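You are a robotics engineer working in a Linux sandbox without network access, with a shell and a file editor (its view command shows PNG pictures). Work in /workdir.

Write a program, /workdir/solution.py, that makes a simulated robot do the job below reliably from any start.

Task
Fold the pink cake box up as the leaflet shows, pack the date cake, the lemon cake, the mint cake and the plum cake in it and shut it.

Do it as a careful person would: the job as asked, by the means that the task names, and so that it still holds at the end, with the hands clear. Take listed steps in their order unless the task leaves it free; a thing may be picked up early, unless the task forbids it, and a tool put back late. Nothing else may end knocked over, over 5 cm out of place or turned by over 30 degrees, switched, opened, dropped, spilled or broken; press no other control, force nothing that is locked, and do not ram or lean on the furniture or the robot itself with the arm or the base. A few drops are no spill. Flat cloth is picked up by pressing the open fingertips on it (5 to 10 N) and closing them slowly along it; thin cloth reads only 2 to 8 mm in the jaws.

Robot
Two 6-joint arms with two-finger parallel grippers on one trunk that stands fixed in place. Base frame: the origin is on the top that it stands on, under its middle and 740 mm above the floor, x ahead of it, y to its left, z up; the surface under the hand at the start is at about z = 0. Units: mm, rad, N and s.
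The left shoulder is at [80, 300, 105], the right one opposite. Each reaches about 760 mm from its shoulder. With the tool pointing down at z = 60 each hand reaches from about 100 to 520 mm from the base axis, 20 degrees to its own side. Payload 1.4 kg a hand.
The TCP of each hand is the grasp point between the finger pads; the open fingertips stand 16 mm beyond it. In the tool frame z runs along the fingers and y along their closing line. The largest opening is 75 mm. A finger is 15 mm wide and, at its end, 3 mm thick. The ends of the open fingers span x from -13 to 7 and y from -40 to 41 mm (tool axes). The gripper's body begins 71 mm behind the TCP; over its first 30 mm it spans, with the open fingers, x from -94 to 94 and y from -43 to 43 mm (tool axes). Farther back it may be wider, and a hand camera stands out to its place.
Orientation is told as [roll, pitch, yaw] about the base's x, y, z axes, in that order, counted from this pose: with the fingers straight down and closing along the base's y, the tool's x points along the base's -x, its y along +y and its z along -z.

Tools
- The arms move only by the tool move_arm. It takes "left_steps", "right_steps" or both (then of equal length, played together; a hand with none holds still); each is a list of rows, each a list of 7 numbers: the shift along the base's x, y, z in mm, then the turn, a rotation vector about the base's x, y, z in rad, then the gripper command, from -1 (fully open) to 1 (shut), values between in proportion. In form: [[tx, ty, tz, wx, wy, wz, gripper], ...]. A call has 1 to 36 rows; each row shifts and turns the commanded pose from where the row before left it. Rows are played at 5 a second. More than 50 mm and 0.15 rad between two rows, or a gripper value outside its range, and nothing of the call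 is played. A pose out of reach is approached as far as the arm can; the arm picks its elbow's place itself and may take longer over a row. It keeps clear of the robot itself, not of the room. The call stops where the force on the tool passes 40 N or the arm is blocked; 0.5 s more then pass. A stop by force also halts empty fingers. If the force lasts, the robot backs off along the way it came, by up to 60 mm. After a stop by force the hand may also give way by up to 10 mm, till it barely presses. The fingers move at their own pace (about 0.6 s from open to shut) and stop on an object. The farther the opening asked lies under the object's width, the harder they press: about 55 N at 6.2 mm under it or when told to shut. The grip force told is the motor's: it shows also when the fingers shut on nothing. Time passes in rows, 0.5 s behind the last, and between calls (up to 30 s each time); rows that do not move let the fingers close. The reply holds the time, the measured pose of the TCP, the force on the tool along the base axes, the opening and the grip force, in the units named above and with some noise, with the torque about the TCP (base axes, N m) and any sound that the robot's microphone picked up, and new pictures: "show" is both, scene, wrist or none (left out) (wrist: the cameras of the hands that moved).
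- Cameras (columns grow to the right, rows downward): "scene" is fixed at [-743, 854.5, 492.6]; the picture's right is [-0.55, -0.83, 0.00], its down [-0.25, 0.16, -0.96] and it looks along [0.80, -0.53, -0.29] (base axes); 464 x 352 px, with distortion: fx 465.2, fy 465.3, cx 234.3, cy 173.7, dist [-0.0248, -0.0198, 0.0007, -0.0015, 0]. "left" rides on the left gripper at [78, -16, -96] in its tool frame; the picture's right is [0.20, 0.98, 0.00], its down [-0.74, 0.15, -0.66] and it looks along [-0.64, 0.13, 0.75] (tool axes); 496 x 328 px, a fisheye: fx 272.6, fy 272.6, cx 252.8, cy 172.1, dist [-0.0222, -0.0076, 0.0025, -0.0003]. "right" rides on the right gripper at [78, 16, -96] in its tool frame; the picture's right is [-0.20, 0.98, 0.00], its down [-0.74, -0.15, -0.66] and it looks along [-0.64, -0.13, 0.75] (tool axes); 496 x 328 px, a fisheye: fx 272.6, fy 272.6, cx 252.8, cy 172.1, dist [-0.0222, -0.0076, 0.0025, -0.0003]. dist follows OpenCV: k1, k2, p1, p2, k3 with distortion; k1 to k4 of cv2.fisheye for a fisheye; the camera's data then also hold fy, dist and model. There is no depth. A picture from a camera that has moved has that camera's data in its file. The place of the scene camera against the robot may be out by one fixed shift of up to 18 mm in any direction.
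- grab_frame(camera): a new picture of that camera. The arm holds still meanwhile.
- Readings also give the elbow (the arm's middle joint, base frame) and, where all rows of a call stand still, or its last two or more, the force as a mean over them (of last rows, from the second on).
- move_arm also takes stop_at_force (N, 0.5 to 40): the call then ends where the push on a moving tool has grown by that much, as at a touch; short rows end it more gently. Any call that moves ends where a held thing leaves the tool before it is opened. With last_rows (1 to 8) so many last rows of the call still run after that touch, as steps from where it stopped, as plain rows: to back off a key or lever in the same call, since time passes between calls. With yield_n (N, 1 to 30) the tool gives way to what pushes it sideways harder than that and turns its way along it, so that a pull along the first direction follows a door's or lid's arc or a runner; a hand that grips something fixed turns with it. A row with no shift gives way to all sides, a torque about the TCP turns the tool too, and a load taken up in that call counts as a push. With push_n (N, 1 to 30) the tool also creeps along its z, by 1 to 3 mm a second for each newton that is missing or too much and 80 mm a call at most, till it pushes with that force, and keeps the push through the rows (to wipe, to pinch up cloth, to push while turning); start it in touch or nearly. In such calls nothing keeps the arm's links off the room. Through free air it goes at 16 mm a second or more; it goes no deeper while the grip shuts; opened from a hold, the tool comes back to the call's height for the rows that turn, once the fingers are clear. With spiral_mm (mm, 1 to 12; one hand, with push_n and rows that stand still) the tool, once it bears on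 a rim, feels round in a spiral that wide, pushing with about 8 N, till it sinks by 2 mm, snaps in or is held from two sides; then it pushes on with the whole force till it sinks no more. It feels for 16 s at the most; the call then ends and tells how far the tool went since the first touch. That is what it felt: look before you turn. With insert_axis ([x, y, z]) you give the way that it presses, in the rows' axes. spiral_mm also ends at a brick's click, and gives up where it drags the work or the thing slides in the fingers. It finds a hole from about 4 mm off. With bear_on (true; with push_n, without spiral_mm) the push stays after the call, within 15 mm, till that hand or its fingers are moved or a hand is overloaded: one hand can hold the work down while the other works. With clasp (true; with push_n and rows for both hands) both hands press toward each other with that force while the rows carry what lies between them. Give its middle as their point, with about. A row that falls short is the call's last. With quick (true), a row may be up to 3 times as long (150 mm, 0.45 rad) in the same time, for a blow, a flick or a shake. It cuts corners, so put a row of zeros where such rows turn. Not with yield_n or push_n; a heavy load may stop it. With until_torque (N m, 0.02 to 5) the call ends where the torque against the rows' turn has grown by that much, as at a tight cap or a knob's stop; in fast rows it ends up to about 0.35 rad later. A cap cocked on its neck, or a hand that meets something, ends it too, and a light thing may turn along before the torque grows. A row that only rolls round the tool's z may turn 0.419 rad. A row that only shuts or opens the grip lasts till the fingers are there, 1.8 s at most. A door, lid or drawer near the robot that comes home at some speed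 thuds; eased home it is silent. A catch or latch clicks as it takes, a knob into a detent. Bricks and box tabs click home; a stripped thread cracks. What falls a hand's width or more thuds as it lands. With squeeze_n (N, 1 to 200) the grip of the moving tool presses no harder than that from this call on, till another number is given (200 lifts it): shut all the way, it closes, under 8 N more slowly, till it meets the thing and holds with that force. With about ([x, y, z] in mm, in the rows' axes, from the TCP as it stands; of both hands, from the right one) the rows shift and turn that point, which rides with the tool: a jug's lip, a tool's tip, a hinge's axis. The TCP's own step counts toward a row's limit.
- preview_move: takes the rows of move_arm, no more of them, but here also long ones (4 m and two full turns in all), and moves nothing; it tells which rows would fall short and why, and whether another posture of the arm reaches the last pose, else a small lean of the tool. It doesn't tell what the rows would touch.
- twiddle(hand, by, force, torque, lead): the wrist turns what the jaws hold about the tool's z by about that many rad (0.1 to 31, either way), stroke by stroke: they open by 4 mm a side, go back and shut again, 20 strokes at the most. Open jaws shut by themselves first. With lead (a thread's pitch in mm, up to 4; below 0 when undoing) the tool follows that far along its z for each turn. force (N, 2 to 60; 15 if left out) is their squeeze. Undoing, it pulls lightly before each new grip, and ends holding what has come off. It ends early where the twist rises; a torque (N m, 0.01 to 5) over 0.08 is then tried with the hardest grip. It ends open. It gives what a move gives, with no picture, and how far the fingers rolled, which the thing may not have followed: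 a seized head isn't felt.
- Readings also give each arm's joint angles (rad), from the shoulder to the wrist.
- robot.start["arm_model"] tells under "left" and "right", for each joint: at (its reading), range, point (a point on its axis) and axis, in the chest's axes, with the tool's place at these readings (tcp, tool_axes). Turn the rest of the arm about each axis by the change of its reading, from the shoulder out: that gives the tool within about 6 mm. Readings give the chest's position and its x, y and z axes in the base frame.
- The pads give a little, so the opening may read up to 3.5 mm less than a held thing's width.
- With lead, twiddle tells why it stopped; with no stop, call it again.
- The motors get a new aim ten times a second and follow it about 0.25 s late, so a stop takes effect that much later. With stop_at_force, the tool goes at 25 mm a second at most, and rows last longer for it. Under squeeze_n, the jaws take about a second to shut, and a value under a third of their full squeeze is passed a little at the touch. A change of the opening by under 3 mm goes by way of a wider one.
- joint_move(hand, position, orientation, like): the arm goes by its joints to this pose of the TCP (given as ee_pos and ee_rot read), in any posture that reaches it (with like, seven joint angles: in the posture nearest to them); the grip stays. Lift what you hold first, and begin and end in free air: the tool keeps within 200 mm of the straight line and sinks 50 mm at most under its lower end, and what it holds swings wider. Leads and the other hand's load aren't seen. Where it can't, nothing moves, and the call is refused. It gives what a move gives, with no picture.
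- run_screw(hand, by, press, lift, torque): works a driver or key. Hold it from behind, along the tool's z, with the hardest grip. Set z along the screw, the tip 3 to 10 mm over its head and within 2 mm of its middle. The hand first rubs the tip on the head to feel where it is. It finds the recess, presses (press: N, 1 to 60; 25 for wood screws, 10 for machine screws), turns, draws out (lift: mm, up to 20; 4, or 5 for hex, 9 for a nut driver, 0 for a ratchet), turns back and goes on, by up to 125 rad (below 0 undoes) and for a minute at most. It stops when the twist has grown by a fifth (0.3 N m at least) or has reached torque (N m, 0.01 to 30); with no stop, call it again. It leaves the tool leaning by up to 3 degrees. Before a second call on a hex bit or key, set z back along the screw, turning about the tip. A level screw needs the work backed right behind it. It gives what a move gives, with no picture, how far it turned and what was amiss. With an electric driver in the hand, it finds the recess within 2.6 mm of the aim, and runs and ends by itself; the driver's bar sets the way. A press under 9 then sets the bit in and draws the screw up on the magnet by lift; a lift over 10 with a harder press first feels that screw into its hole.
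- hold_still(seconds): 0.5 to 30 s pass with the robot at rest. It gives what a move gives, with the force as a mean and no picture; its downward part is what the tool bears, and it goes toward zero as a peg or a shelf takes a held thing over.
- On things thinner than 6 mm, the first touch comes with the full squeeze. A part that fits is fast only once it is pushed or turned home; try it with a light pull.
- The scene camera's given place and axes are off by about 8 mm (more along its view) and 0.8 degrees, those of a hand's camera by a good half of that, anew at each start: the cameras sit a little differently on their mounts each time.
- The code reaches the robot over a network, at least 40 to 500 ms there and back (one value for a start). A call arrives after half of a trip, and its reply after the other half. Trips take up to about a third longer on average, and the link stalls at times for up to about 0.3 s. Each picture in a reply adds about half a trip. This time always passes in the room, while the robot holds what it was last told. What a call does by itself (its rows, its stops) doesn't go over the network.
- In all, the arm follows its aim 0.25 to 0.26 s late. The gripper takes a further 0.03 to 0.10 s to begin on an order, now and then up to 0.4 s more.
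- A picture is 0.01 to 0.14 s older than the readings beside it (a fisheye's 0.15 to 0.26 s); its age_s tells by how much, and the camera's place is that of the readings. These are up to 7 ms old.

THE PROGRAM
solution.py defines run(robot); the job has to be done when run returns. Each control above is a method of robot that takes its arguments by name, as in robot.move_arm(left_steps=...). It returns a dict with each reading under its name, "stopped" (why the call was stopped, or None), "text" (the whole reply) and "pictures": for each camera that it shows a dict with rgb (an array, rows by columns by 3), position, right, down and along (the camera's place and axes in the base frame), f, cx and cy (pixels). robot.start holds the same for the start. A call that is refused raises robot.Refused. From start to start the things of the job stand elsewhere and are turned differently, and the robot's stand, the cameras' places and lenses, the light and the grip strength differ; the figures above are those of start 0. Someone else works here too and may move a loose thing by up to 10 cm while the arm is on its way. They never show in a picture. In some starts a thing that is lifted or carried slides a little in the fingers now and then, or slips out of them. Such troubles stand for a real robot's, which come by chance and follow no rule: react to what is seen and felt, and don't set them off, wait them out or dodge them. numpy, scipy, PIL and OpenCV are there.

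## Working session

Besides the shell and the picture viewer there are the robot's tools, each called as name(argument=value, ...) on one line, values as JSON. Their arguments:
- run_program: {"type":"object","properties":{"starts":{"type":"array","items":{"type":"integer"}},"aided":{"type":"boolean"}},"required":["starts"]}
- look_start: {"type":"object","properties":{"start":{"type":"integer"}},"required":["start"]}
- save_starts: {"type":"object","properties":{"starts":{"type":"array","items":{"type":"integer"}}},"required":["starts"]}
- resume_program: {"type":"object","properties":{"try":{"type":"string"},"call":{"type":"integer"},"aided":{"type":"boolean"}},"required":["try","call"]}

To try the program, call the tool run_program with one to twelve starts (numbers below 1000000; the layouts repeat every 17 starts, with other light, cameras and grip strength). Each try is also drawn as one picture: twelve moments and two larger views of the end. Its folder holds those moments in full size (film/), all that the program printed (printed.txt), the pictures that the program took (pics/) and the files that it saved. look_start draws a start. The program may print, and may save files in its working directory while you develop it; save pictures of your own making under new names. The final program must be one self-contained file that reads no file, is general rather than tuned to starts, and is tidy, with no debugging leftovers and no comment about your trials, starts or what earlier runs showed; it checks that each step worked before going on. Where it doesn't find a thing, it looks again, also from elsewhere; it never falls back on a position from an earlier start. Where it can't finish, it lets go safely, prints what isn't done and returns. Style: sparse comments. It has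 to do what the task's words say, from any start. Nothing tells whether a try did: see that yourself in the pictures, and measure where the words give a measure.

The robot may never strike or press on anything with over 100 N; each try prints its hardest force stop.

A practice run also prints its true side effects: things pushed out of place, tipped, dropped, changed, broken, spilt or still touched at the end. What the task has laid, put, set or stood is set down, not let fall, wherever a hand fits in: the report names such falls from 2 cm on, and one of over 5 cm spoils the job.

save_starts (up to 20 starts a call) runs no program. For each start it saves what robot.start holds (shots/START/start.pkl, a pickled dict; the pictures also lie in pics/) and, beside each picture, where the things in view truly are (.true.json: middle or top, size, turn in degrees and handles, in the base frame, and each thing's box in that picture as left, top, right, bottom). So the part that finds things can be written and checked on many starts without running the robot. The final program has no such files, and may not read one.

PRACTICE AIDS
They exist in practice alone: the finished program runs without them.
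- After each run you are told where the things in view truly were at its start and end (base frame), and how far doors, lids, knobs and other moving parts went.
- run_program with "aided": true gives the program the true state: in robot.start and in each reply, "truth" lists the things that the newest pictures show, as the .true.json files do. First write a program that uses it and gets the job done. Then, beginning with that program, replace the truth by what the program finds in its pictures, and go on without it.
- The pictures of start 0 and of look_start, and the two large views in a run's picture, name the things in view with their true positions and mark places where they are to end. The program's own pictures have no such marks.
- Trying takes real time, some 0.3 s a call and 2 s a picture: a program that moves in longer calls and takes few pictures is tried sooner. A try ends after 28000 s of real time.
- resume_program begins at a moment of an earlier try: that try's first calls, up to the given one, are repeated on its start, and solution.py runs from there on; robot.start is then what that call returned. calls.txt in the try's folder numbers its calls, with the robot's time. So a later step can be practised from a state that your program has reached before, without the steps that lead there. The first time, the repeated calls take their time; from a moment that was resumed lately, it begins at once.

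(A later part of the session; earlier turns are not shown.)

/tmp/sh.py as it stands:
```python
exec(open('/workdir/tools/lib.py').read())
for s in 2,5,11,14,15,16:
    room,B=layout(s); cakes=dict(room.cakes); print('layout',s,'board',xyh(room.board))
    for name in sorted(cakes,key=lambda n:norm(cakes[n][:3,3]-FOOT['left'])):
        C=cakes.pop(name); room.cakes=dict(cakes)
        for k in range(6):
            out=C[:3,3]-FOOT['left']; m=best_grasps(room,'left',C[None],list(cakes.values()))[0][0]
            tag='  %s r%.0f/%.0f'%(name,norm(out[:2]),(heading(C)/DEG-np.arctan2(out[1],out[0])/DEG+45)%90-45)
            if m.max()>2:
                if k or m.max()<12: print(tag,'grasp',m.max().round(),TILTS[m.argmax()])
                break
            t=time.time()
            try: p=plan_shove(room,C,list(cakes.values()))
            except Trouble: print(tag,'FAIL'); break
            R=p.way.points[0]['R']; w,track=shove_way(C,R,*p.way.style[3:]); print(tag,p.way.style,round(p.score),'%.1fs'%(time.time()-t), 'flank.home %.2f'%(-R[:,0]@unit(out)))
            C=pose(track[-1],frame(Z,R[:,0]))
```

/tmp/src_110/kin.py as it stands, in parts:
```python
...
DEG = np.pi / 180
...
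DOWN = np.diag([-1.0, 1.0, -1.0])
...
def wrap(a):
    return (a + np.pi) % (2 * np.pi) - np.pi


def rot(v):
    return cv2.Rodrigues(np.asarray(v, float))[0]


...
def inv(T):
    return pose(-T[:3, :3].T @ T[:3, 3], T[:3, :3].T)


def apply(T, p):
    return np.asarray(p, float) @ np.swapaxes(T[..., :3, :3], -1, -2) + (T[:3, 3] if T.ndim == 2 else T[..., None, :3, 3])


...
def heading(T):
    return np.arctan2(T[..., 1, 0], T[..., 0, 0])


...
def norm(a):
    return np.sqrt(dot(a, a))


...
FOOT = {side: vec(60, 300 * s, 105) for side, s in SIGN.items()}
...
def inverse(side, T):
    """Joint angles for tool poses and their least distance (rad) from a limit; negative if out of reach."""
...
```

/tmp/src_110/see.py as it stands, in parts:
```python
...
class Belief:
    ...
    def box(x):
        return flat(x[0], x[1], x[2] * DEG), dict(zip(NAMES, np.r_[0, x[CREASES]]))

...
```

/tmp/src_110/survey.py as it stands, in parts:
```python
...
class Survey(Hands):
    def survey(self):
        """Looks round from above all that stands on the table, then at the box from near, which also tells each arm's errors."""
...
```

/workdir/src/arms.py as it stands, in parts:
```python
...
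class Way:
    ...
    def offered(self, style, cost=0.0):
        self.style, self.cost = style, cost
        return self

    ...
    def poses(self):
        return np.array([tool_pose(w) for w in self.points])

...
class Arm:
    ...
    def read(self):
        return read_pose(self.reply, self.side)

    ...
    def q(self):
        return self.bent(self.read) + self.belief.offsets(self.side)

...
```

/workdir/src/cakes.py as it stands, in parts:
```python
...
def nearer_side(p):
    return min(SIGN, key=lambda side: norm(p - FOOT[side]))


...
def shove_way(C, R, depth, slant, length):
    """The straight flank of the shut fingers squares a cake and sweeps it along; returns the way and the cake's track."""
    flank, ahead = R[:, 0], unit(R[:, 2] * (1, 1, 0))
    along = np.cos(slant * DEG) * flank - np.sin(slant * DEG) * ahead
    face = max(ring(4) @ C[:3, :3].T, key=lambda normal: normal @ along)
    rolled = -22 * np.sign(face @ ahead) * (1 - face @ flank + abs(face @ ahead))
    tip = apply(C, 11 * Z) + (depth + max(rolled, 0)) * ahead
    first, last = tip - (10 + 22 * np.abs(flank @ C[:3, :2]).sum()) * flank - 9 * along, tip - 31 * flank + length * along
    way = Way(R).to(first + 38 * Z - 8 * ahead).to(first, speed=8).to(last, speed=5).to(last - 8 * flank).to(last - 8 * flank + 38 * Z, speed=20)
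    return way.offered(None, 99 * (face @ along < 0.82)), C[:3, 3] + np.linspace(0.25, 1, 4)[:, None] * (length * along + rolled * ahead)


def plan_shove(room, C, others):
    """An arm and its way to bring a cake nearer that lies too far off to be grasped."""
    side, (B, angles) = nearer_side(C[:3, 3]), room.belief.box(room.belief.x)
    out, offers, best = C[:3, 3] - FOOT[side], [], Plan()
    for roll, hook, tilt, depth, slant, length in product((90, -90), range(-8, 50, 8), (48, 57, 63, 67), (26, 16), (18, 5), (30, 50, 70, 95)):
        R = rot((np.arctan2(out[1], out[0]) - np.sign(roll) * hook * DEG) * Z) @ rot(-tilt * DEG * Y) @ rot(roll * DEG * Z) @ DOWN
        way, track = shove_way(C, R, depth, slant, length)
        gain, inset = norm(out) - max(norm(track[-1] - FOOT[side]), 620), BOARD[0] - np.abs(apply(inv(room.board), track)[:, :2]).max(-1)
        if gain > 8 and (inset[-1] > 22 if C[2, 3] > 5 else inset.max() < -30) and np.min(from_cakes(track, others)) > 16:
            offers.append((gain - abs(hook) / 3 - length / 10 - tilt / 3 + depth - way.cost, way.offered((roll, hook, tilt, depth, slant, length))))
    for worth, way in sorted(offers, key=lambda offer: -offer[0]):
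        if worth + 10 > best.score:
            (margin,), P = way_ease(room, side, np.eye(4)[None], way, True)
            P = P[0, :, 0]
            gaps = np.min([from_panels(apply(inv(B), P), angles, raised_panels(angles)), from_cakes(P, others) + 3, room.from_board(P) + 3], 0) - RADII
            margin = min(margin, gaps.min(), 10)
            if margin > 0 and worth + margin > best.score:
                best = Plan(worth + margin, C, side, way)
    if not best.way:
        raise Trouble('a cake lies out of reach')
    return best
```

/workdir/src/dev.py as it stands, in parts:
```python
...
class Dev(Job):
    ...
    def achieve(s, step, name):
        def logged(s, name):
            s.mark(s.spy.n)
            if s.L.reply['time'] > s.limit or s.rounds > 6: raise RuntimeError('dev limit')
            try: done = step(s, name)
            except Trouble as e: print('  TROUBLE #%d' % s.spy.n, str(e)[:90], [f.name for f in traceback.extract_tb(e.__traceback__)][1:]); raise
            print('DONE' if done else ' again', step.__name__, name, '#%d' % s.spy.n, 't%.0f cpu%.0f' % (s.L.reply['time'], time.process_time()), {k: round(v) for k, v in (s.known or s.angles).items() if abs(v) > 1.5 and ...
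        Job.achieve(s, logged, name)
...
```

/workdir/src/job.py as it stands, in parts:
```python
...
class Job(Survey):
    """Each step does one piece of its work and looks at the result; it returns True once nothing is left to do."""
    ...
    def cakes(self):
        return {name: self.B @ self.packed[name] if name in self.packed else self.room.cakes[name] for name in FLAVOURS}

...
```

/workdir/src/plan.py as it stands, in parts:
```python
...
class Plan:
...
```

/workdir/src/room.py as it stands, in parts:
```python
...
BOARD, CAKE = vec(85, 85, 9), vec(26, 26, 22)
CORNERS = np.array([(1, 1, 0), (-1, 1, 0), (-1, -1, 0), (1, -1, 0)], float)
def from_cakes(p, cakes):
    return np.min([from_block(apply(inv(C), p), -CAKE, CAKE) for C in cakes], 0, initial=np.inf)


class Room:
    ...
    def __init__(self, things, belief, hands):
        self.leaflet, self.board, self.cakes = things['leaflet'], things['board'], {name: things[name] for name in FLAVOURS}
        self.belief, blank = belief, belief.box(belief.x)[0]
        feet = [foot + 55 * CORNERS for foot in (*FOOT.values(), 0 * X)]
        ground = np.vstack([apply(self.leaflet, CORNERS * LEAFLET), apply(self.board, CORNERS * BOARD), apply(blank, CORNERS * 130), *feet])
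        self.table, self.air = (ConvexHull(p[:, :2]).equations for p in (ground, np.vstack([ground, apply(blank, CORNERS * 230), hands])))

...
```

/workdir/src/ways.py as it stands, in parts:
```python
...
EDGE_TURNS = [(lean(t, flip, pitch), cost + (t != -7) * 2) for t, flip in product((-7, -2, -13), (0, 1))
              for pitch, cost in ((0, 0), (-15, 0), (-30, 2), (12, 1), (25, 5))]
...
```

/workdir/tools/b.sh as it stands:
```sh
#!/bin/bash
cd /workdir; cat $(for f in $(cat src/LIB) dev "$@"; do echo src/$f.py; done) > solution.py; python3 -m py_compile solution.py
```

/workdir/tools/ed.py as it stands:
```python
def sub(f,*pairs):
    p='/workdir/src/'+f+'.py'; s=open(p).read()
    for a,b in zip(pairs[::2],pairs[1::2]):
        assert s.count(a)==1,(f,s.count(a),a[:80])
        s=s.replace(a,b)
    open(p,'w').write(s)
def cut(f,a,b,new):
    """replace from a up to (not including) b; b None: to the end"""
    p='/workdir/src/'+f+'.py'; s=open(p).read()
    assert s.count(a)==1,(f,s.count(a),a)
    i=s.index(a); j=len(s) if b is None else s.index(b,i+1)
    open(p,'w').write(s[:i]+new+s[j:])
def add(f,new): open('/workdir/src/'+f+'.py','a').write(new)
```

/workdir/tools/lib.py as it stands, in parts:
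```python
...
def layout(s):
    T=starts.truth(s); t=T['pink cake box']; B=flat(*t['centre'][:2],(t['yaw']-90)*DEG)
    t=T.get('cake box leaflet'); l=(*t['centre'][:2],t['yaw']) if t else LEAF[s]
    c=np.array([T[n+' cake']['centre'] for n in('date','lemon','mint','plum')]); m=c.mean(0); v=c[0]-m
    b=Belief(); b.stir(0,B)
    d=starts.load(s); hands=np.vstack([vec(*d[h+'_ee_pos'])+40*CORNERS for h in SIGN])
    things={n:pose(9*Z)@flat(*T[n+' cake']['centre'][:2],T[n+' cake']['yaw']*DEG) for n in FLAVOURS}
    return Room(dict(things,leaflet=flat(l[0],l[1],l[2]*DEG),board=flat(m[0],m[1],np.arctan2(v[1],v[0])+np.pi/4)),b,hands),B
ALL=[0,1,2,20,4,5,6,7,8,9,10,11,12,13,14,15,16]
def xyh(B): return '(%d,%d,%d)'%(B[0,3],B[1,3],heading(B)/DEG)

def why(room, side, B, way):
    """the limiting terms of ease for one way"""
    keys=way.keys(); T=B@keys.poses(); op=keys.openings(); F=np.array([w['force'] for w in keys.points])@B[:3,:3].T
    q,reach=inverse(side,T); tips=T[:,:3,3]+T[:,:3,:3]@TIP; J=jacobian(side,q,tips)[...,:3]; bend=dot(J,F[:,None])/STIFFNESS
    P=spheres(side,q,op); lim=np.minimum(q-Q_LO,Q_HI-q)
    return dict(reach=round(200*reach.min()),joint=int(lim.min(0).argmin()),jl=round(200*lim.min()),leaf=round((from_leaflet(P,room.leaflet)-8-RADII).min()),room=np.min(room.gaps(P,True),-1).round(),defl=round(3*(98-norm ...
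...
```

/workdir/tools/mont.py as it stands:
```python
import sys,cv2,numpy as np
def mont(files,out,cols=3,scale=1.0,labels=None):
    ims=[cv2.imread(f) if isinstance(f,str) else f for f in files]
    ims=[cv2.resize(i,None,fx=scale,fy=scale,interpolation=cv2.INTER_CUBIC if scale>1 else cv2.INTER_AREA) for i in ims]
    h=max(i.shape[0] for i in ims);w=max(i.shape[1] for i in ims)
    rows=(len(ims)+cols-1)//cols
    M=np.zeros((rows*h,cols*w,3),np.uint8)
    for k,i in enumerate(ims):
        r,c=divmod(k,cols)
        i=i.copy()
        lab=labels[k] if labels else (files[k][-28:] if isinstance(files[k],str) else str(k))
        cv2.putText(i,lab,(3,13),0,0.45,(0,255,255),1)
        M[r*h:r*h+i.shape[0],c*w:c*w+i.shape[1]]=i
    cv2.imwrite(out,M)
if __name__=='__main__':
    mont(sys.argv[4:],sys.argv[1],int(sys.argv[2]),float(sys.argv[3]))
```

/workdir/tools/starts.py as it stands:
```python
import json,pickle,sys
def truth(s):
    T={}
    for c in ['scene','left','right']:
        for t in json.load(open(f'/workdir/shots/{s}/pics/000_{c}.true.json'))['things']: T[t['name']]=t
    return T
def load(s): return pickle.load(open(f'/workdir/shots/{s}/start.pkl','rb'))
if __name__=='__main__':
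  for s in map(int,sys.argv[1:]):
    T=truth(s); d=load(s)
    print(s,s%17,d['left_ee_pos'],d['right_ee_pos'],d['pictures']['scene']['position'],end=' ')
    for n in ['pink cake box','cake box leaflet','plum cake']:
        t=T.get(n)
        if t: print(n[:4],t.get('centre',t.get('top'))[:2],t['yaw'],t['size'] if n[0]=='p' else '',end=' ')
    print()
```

```bash
cd /workdir && sed -i 's/list(cakes.values())/[*cakes.values(),B]/g' /tmp/sh.py && python3 /tmp/sh.py
```

```text
layout 2 board (650,124,138)
  mint r640/-16 grasp 9.0 46.0
  plum r676/-35 FAIL
layout 5 board (664,182,-139)
  plum r611/38 grasp 8.0 50.0
  lemon r627/-32 grasp 8.0 50.0
  mint r679/-35 (-90, 0, 48, 26, 5, 30) -64 0.4s flank.home 0.00
  mint r661/-3 grasp 7.0 50.0
layout 11 board (681,179,-16)
  date r676/3 (-90, 16, 63, 26, 18, 95) 51 0.1s flank.home 0.27
  date r622/9 grasp 25.0 46.0
  lemon r683/-8 (90, 0, 67, 26, 18, 95) 16 0.3s flank.home 0.00
  lemon r663/8 grasp 10.0 50.0
layout 14 board (675,219,67)
  plum r654/-19 grasp 8.0 50.0
  date r676/-14 (-90, 8, 57, 26, 18, 30) -66 0.4s flank.home 0.14
  date r654/6 grasp 11.0 50.0
layout 15 board (735,224,92)
  date r719/9 (90, 0, 67, 16, 18, 30) 3 0.2s flank.home 0.00
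  date r706/2 (90, 8, 63, 26, 18, 30) 24 0.2s flank.home 0.14
  date r689/-6 (90, 16, 67, 26, 18, 70) 37 0.2s flank.home 0.27
  date r648/-11 grasp 16.0 50.0
  plum r732/4 (-90, 0, 67, 26, 18, 95) 21 0.2s flank.home 0.00
  plum r710/-7 (90, 0, 67, 16, 18, 95) 5 0.3s flank.home 0.00
  plum r689/8 (-90, 16, 67, 26, 18, 95) 47 0.1s flank.home 0.27
  plum r638/9 grasp 25.0 46.0
layout 16 board (727,123,127)
  date r685/-38 FAIL
  mint r701/-28 (-90, 0, 57, 26, 5, 30) 28 0.2s flank.home -0.00
  mint r686/-2 (-90, 8, 57, 26, 18, 70) 39 0.1s flank.home 0.14
  mint r654/3 grasp 16.0 50.0
  plum r753/44 (-90, -8, 67, 16, 5, 30) -90 0.4s flank.home -0.14
  plum r737/-11 FAIL
```

```bash
cd /workdir && cat > /tmp/sh2.py <<'E'
exec(open('/workdir/tools/lib.py').read())
for s,name in (5,'mint'),(2,'plum'),(14,'date'):
    room,B=layout(s); C=room.cakes[name]; out=C[:3,3]-FOOT['left']; print(s,apply(inv(room.board),C[:3,3]))
    for roll,hook,tilt in product((90,-90),(0,16,32,48),(57,)):
        R = rot((np.arctan2(out[1], out[0]) - np.sign(roll) * hook * DEG) * Z) @ rot(-tilt * DEG * Y) @ rot(roll * DEG * Z) @ DOWN
        w,track=shove_way(C,R,26,18,50); q,re=inverse('left',w.poses())
        print('  ',roll,hook,tilt,w.cost,'gain %.0f'%(norm(out)-norm(track[-1]-FOOT['left'])),apply(inv(room.board),track[-1])[:2].round(),(q[1]/DEG).round(),*why(room,'left',np.eye(4),w).values())
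E
python3 /tmp/sh2.py
```

```text
5 [-45.01  45.01   9.  ]
   90 0 57 0 gain -3 [-9. 75.] [ 1. 70. 42. 11. 82. 85.] 60 2 88 154 [152. -12. 479. 186.  28. -15.] 294
   90 16 57 0 gain 18 [ 2. 57.] [-1. 84. 14. 29. 67. 74.] -53 2 -12 177 [175. -20. 485. 187.  26. -15.] 294
   90 32 57 0 gain 36 [ 4. 36.] [-2. 83. 14. 35. 54. 62.] -200 2 -12 207 [205. -19. 470. 188.  22. -20.] 294
   90 48 57 0 gain 49 [-1. 16.] [-3. 83. 14. 46. 43. 46.] -431 2 -12 210 [208. -23. 420. 189.  15. -16.] 294
   -90 0 57 99 gain -14 [-90.  25.] [ 20.  76.  30.  18.  98. -85.] 16 2 44 100 [ 98.  44. 491. 187.  28. -15.] 294
   -90 16 57 0 gain 8 [-75.   8.] [ 22.  84.  14.  29. 113. -74.] -96 2 -12 96 [ 94.  60. 495. 187.  25. -15.] 294
   -90 32 57 0 gain 28 [-56.  -1.] [ 23.  84.  14.  35. 126. -62.] -243 2 -12 102 [100.  69. 456. 189.  21. -20.] 294
   -90 48 57 0 gain 43 [-35.  -3.] [ 23.  83.  14.  46. 137. -46.] -429 2 -12 114 [112.  98. 410. 189.  16. -15.] 294
2 [-45.2  -45.15   9.  ]
   90 0 57 0 gain -3 [-68.  -3.] [ 5. 69. 45. 10. 82. 85.] 70 2 96 116 [114. -18. 477. 186.  28. -15.] 294
   90 16 57 0 gain 18 [-47.   3.] [ 3. 84. 14. 29. 67. 74.] -42 2 -12 141 [139. -26. 482. 187.  27. -15.] 294
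   90 32 57 0 gain 36 [-27.   1.] [ 2. 83. 14. 35. 54. 62.] -190 2 -12 165 [163. -30. 470. 188.  23. -20.] 294
   90 48 57 0 gain 49 [-8. -9.] [ 2. 83. 14. 46. 43. 45.] -419 2 -12 167 [165. -32. 420. 189.  16. -15.] 294
   -90 0 57 99 gain -13 [-35. -93.] [ 24.  74.  34.  15.  98. -85.] 29 2 60 62 [ 60.  36. 487. 187.  28. -15.] 294
   -90 16 57 0 gain 8 [-15. -82.] [ 26.  84.  14.  29. 113. -74.] -83 2 -12 56 [ 54.  64. 491. 187.  26. -15.] 294
   -90 32 57 0 gain 28 [ -2. -65.] [ 27.  84.  14.  35. 126. -62.] -230 2 -12 62 [ 60.  71. 456. 189.  22. -21.] 294
   -90 48 57 0 gain 43 [  4. -46.] [ 27.  83.  14.  46. 137. -46.] -416 2 -12 77 [ 75.  95. 409. 189.  16. -15.] 294
14 [ 45.04 -45.04   9.  ]
   90 0 57 0 gain 8 [ -3. -51.] [-4. 65. 53.  6. 82. 85.] 103 5 103 202 [200. -32. 466. 186.  28. -15.] 294
   90 16 57 0 gain 27 [ -3. -31.] [-7. 84. 14. 29. 67. 74.] -12 2 -12 231 [229. -49. 475. 186.  28. -15.] 294
   90 32 57 99 gain 44 [  5. -11.] [-8. 83. 14. 35. 54. 61.] -201 2 -12 254 [252. -66. 469. 188.  22. -16.] 294
   90 48 57 99 gain 25 [ -2. -32.] [-6. 83. 14. 45. 44. 48.] -482 2 -12 235 [233. -49. 427. 189.  14. -17.] 294
   -90 0 57 0 gain 20 [ 84. -10.] [ 14.  63.  56.   4.  98. -85.] 104 5 104 157 [155.  17. 460. 185.  28. -15.] 294
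   -90 16 57 99 gain -3 [ 93. -30.] [ 16.  84.  14.  28. 112. -75.] -123 2 -12 145 [143.  35. 502. 188.  25. -15.] 294
   -90 32 57 0 gain 19 [ 80. -12.] [ 17.  84.  14.  35. 126. -62.] -268 2 -12 153 [151.  60. 457. 189.  21. -22.] 294
   -90 48 57 0 gain 36 [62. -1.] [ 17.  83.  14.  46. 137. -46.] -453 2 -12 166 [164.  72. 411. 189.  15. -16.] 294
```

```bash
cd /workdir && cat > /tmp/e2.py <<'E'
exec(open('/workdir/tools/ed.py').read())
sub('room', "np.vstack([ground, apply(blank, CORNERS * 230), hands])", "np.vstack([ground, apply(blank, CORNERS * 230), apply(self.board, CORNERS * 125), hands])")
sub('cakes', "99 * (face @ along < 0.82))", "99 * (face @ along < 0.85 or length < 2.3 * abs(rolled)))")
cut('cakes', 'def plan_shove(', '    for worth, way in sorted', '''def remoteness(side, p, turn):
    """A cake's distance from an arm; one that is turned against the arm counts as farther."""
    out = p - FOOT[side]
    return max(norm(out[:2]) + 8 * wrap(4 * (turn - np.arctan2(out[1], out[0]))) ** 2, 630)


def plan_shove(room, C, others):
    """An arm and its way to bring a cake nearer that lies too far off to be grasped."""
    side, (B, angles) = nearer_side(C[:3, 3]), room.belief.box(room.belief.x)
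    out, offers, best = C[:3, 3] - FOOT[side], [], Plan(-40)
    for roll, hook, tilt, depth, slant, length in product((90, -90), (-8, 0, 8, 16), (50, 58, 63, 67), (26, 16), (18, 6, -8), (30, 52, 75, 95)):
        turn = np.arctan2(out[1], out[0]) - np.sign(roll) * hook * DEG
        way, track = shove_way(C, rot(turn * Z) @ rot(-tilt * DEG * Y) @ rot(roll * DEG * Z) @ DOWN, depth, slant, length)
        gain, inset = remoteness(side, C[:3, 3], heading(C)) - remoteness(side, track[-1], turn), BOARD[0] - np.abs(apply(inv(room.board), track)[:, :2]).max(-1)
        safety = min(inset[-1] - 8 if C[2, 3] > 5 else -inset.max() - 26, np.min(from_cakes(track, others)) - 8, 20)
        if gain > 8 and safety > 0:
            offers.append((gain + 2 * safety - length / 10 - tilt / 3 + depth - way.cost - 40, way.offered((roll, hook, tilt, depth, slant, length))))
''')
E
python3 /tmp/e2.py; python3 /tmp/sh.py
```

```text
layout 2 board (650,124,138)
  mint r640/-16 grasp 9.0 46.0
  plum r676/-35 (90, 16, 63, 26, 18, 95) 81 0.1s flank.home 0.27
  plum r636/-9 grasp 16.0 46.0
layout 5 board (664,182,-139)
  plum r611/38 grasp 8.0 50.0
  lemon r627/-32 grasp 8.0 50.0
  mint r679/-35 (90, 16, 63, 26, 18, 95) 79 0.1s flank.home 0.27
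  mint r639/-9 grasp 25.0 46.0
layout 11 board (681,179,-16)
  date r676/3 (-90, 16, 63, 26, 18, 75) 34 0.1s flank.home 0.27
  date r631/10 grasp 25.0 46.0
  lemon r683/-8 (90, 16, 63, 26, 18, 95) 54 0.1s flank.home 0.27
  lemon r632/-9 grasp 25.0 46.0
layout 14 board (675,219,67)
  plum r654/-19 grasp 8.0 50.0
  date r676/-14 (90, 8, 58, 26, 18, 95) 40 0.1s flank.home 0.14
  date r643/-0 grasp 17.0 46.0
layout 15 board (735,224,92)
  date r719/9 (90, 0, 63, 26, 18, 30) 26 0.1s flank.home 0.00
  date r706/2 (90, 8, 63, 26, 18, 95) 19 0.1s flank.home 0.14
  date r666/-1 grasp 13.0 50.0
  plum r732/4 (-90, 0, 67, 26, 18, 95) 20 0.2s flank.home 0.00
  plum r710/-7 (90, 8, 63, 26, 18, 95) 38 0.1s flank.home 0.14
  plum r673/-1 (-90, 8, 58, 26, 18, 75) 41 0.1s flank.home 0.14
  plum r640/2 grasp 25.0 46.0
layout 16 board (727,123,127)
  date r685/-38 (90, 16, 67, 26, 18, 95) 94 0.1s flank.home 0.27
  date r646/-9 grasp 16.0 50.0
  mint r701/-28 (-90, 0, 58, 26, -8, 30) 52 0.1s flank.home -0.00
  mint r693/-2 (-90, 8, 58, 26, 18, 75) 42 0.1s flank.home 0.14
  mint r659/2 grasp 16.0 50.0
  plum r753/44 (90, -8, 67, 16, 6, 30) -16 0.2s flank.home -0.14
  plum r738/11 (90, 0, 67, 16, 18, 30) 12 0.2s flank.home -0.00
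  plum r725/2 (-90, 8, 67, 16, 18, 95) 28 0.1s flank.home 0.14
  plum r686/1 (90, 8, 58, 26, 18, 75) 42 0.1s flank.home 0.14
  plum r653/-2 grasp 16.0 50.0
```

```bash
cd /workdir && cat > src/t2.py <<'E'

def main(d):
    d.survey(); d.limit = 520
    far = min(norm(d.room.board[:3, 3] - foot) for foot in FOOT.values()) > 610 or d.room.board[1, 3] < 0
    if far:
        for k in 1, 2, 3, 4: d.achieve(Job.pack, k)
    else:
        EDGE_TURNS[:] = [(R, c - 15 * (k % 5 == 2)) for k, (R, c) in enumerate(EDGE_TURNS)]
        d.achieve(Job.fold_front, 'front')
    print('END ok')
E
tools/b.sh t2; python3 - <<'E'
exec(open('/workdir/tools/lib.py').read())
for s in ALL:
    room,B=layout(s); print(s,xyh(B),xyh(room.board),round(min(norm(room.board[:3, 3] - foot) for foot in FOOT.values())),xyh(room.leaflet))
E
```

```text
0 (216,151,24) (518,201,130) 480 (375,-181,167)
1 (316,192,13) (622,148,9) 591 (601,-169,166)
2 (257,213,5) (650,124,138) 625 (503,-147,176)
20 (346,-94,-54) (581,-353,-166) 535 (311,-592,129)
4 (244,221,23) (574,83,90) 568 (605,-155,177)
5 (365,193,-29) (664,182,-139) 625 (539,-149,177)
6 (332,180,-14) (637,198,70) 595 (560,-160,175)
7 (223,171,-4) (621,116,149) 600 (639,-145,-179)
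8 (260,208,22) (606,180,132) 569 (506,-169,169)
9 (318,141,5) (608,108,-7) 590 (535,-162,174)
10 (259,211,31) (621,164,144) 587 (446,-161,176)
11 (267,225,11) (681,179,-16) 641 (533,-152,-170)
12 (307,170,-37) (623,255,162) 575 (559,-163,174)
13 (282,-128,-64) (578,-474,93) 557 (220,-560,119)
14 (296,135,37) (675,219,67) 629 (608,-163,-170)
15 (299,209,9) (735,224,92) 687 (675,-134,174)
16 (359,147,12) (727,123,127) 698 (597,-164,173)
```

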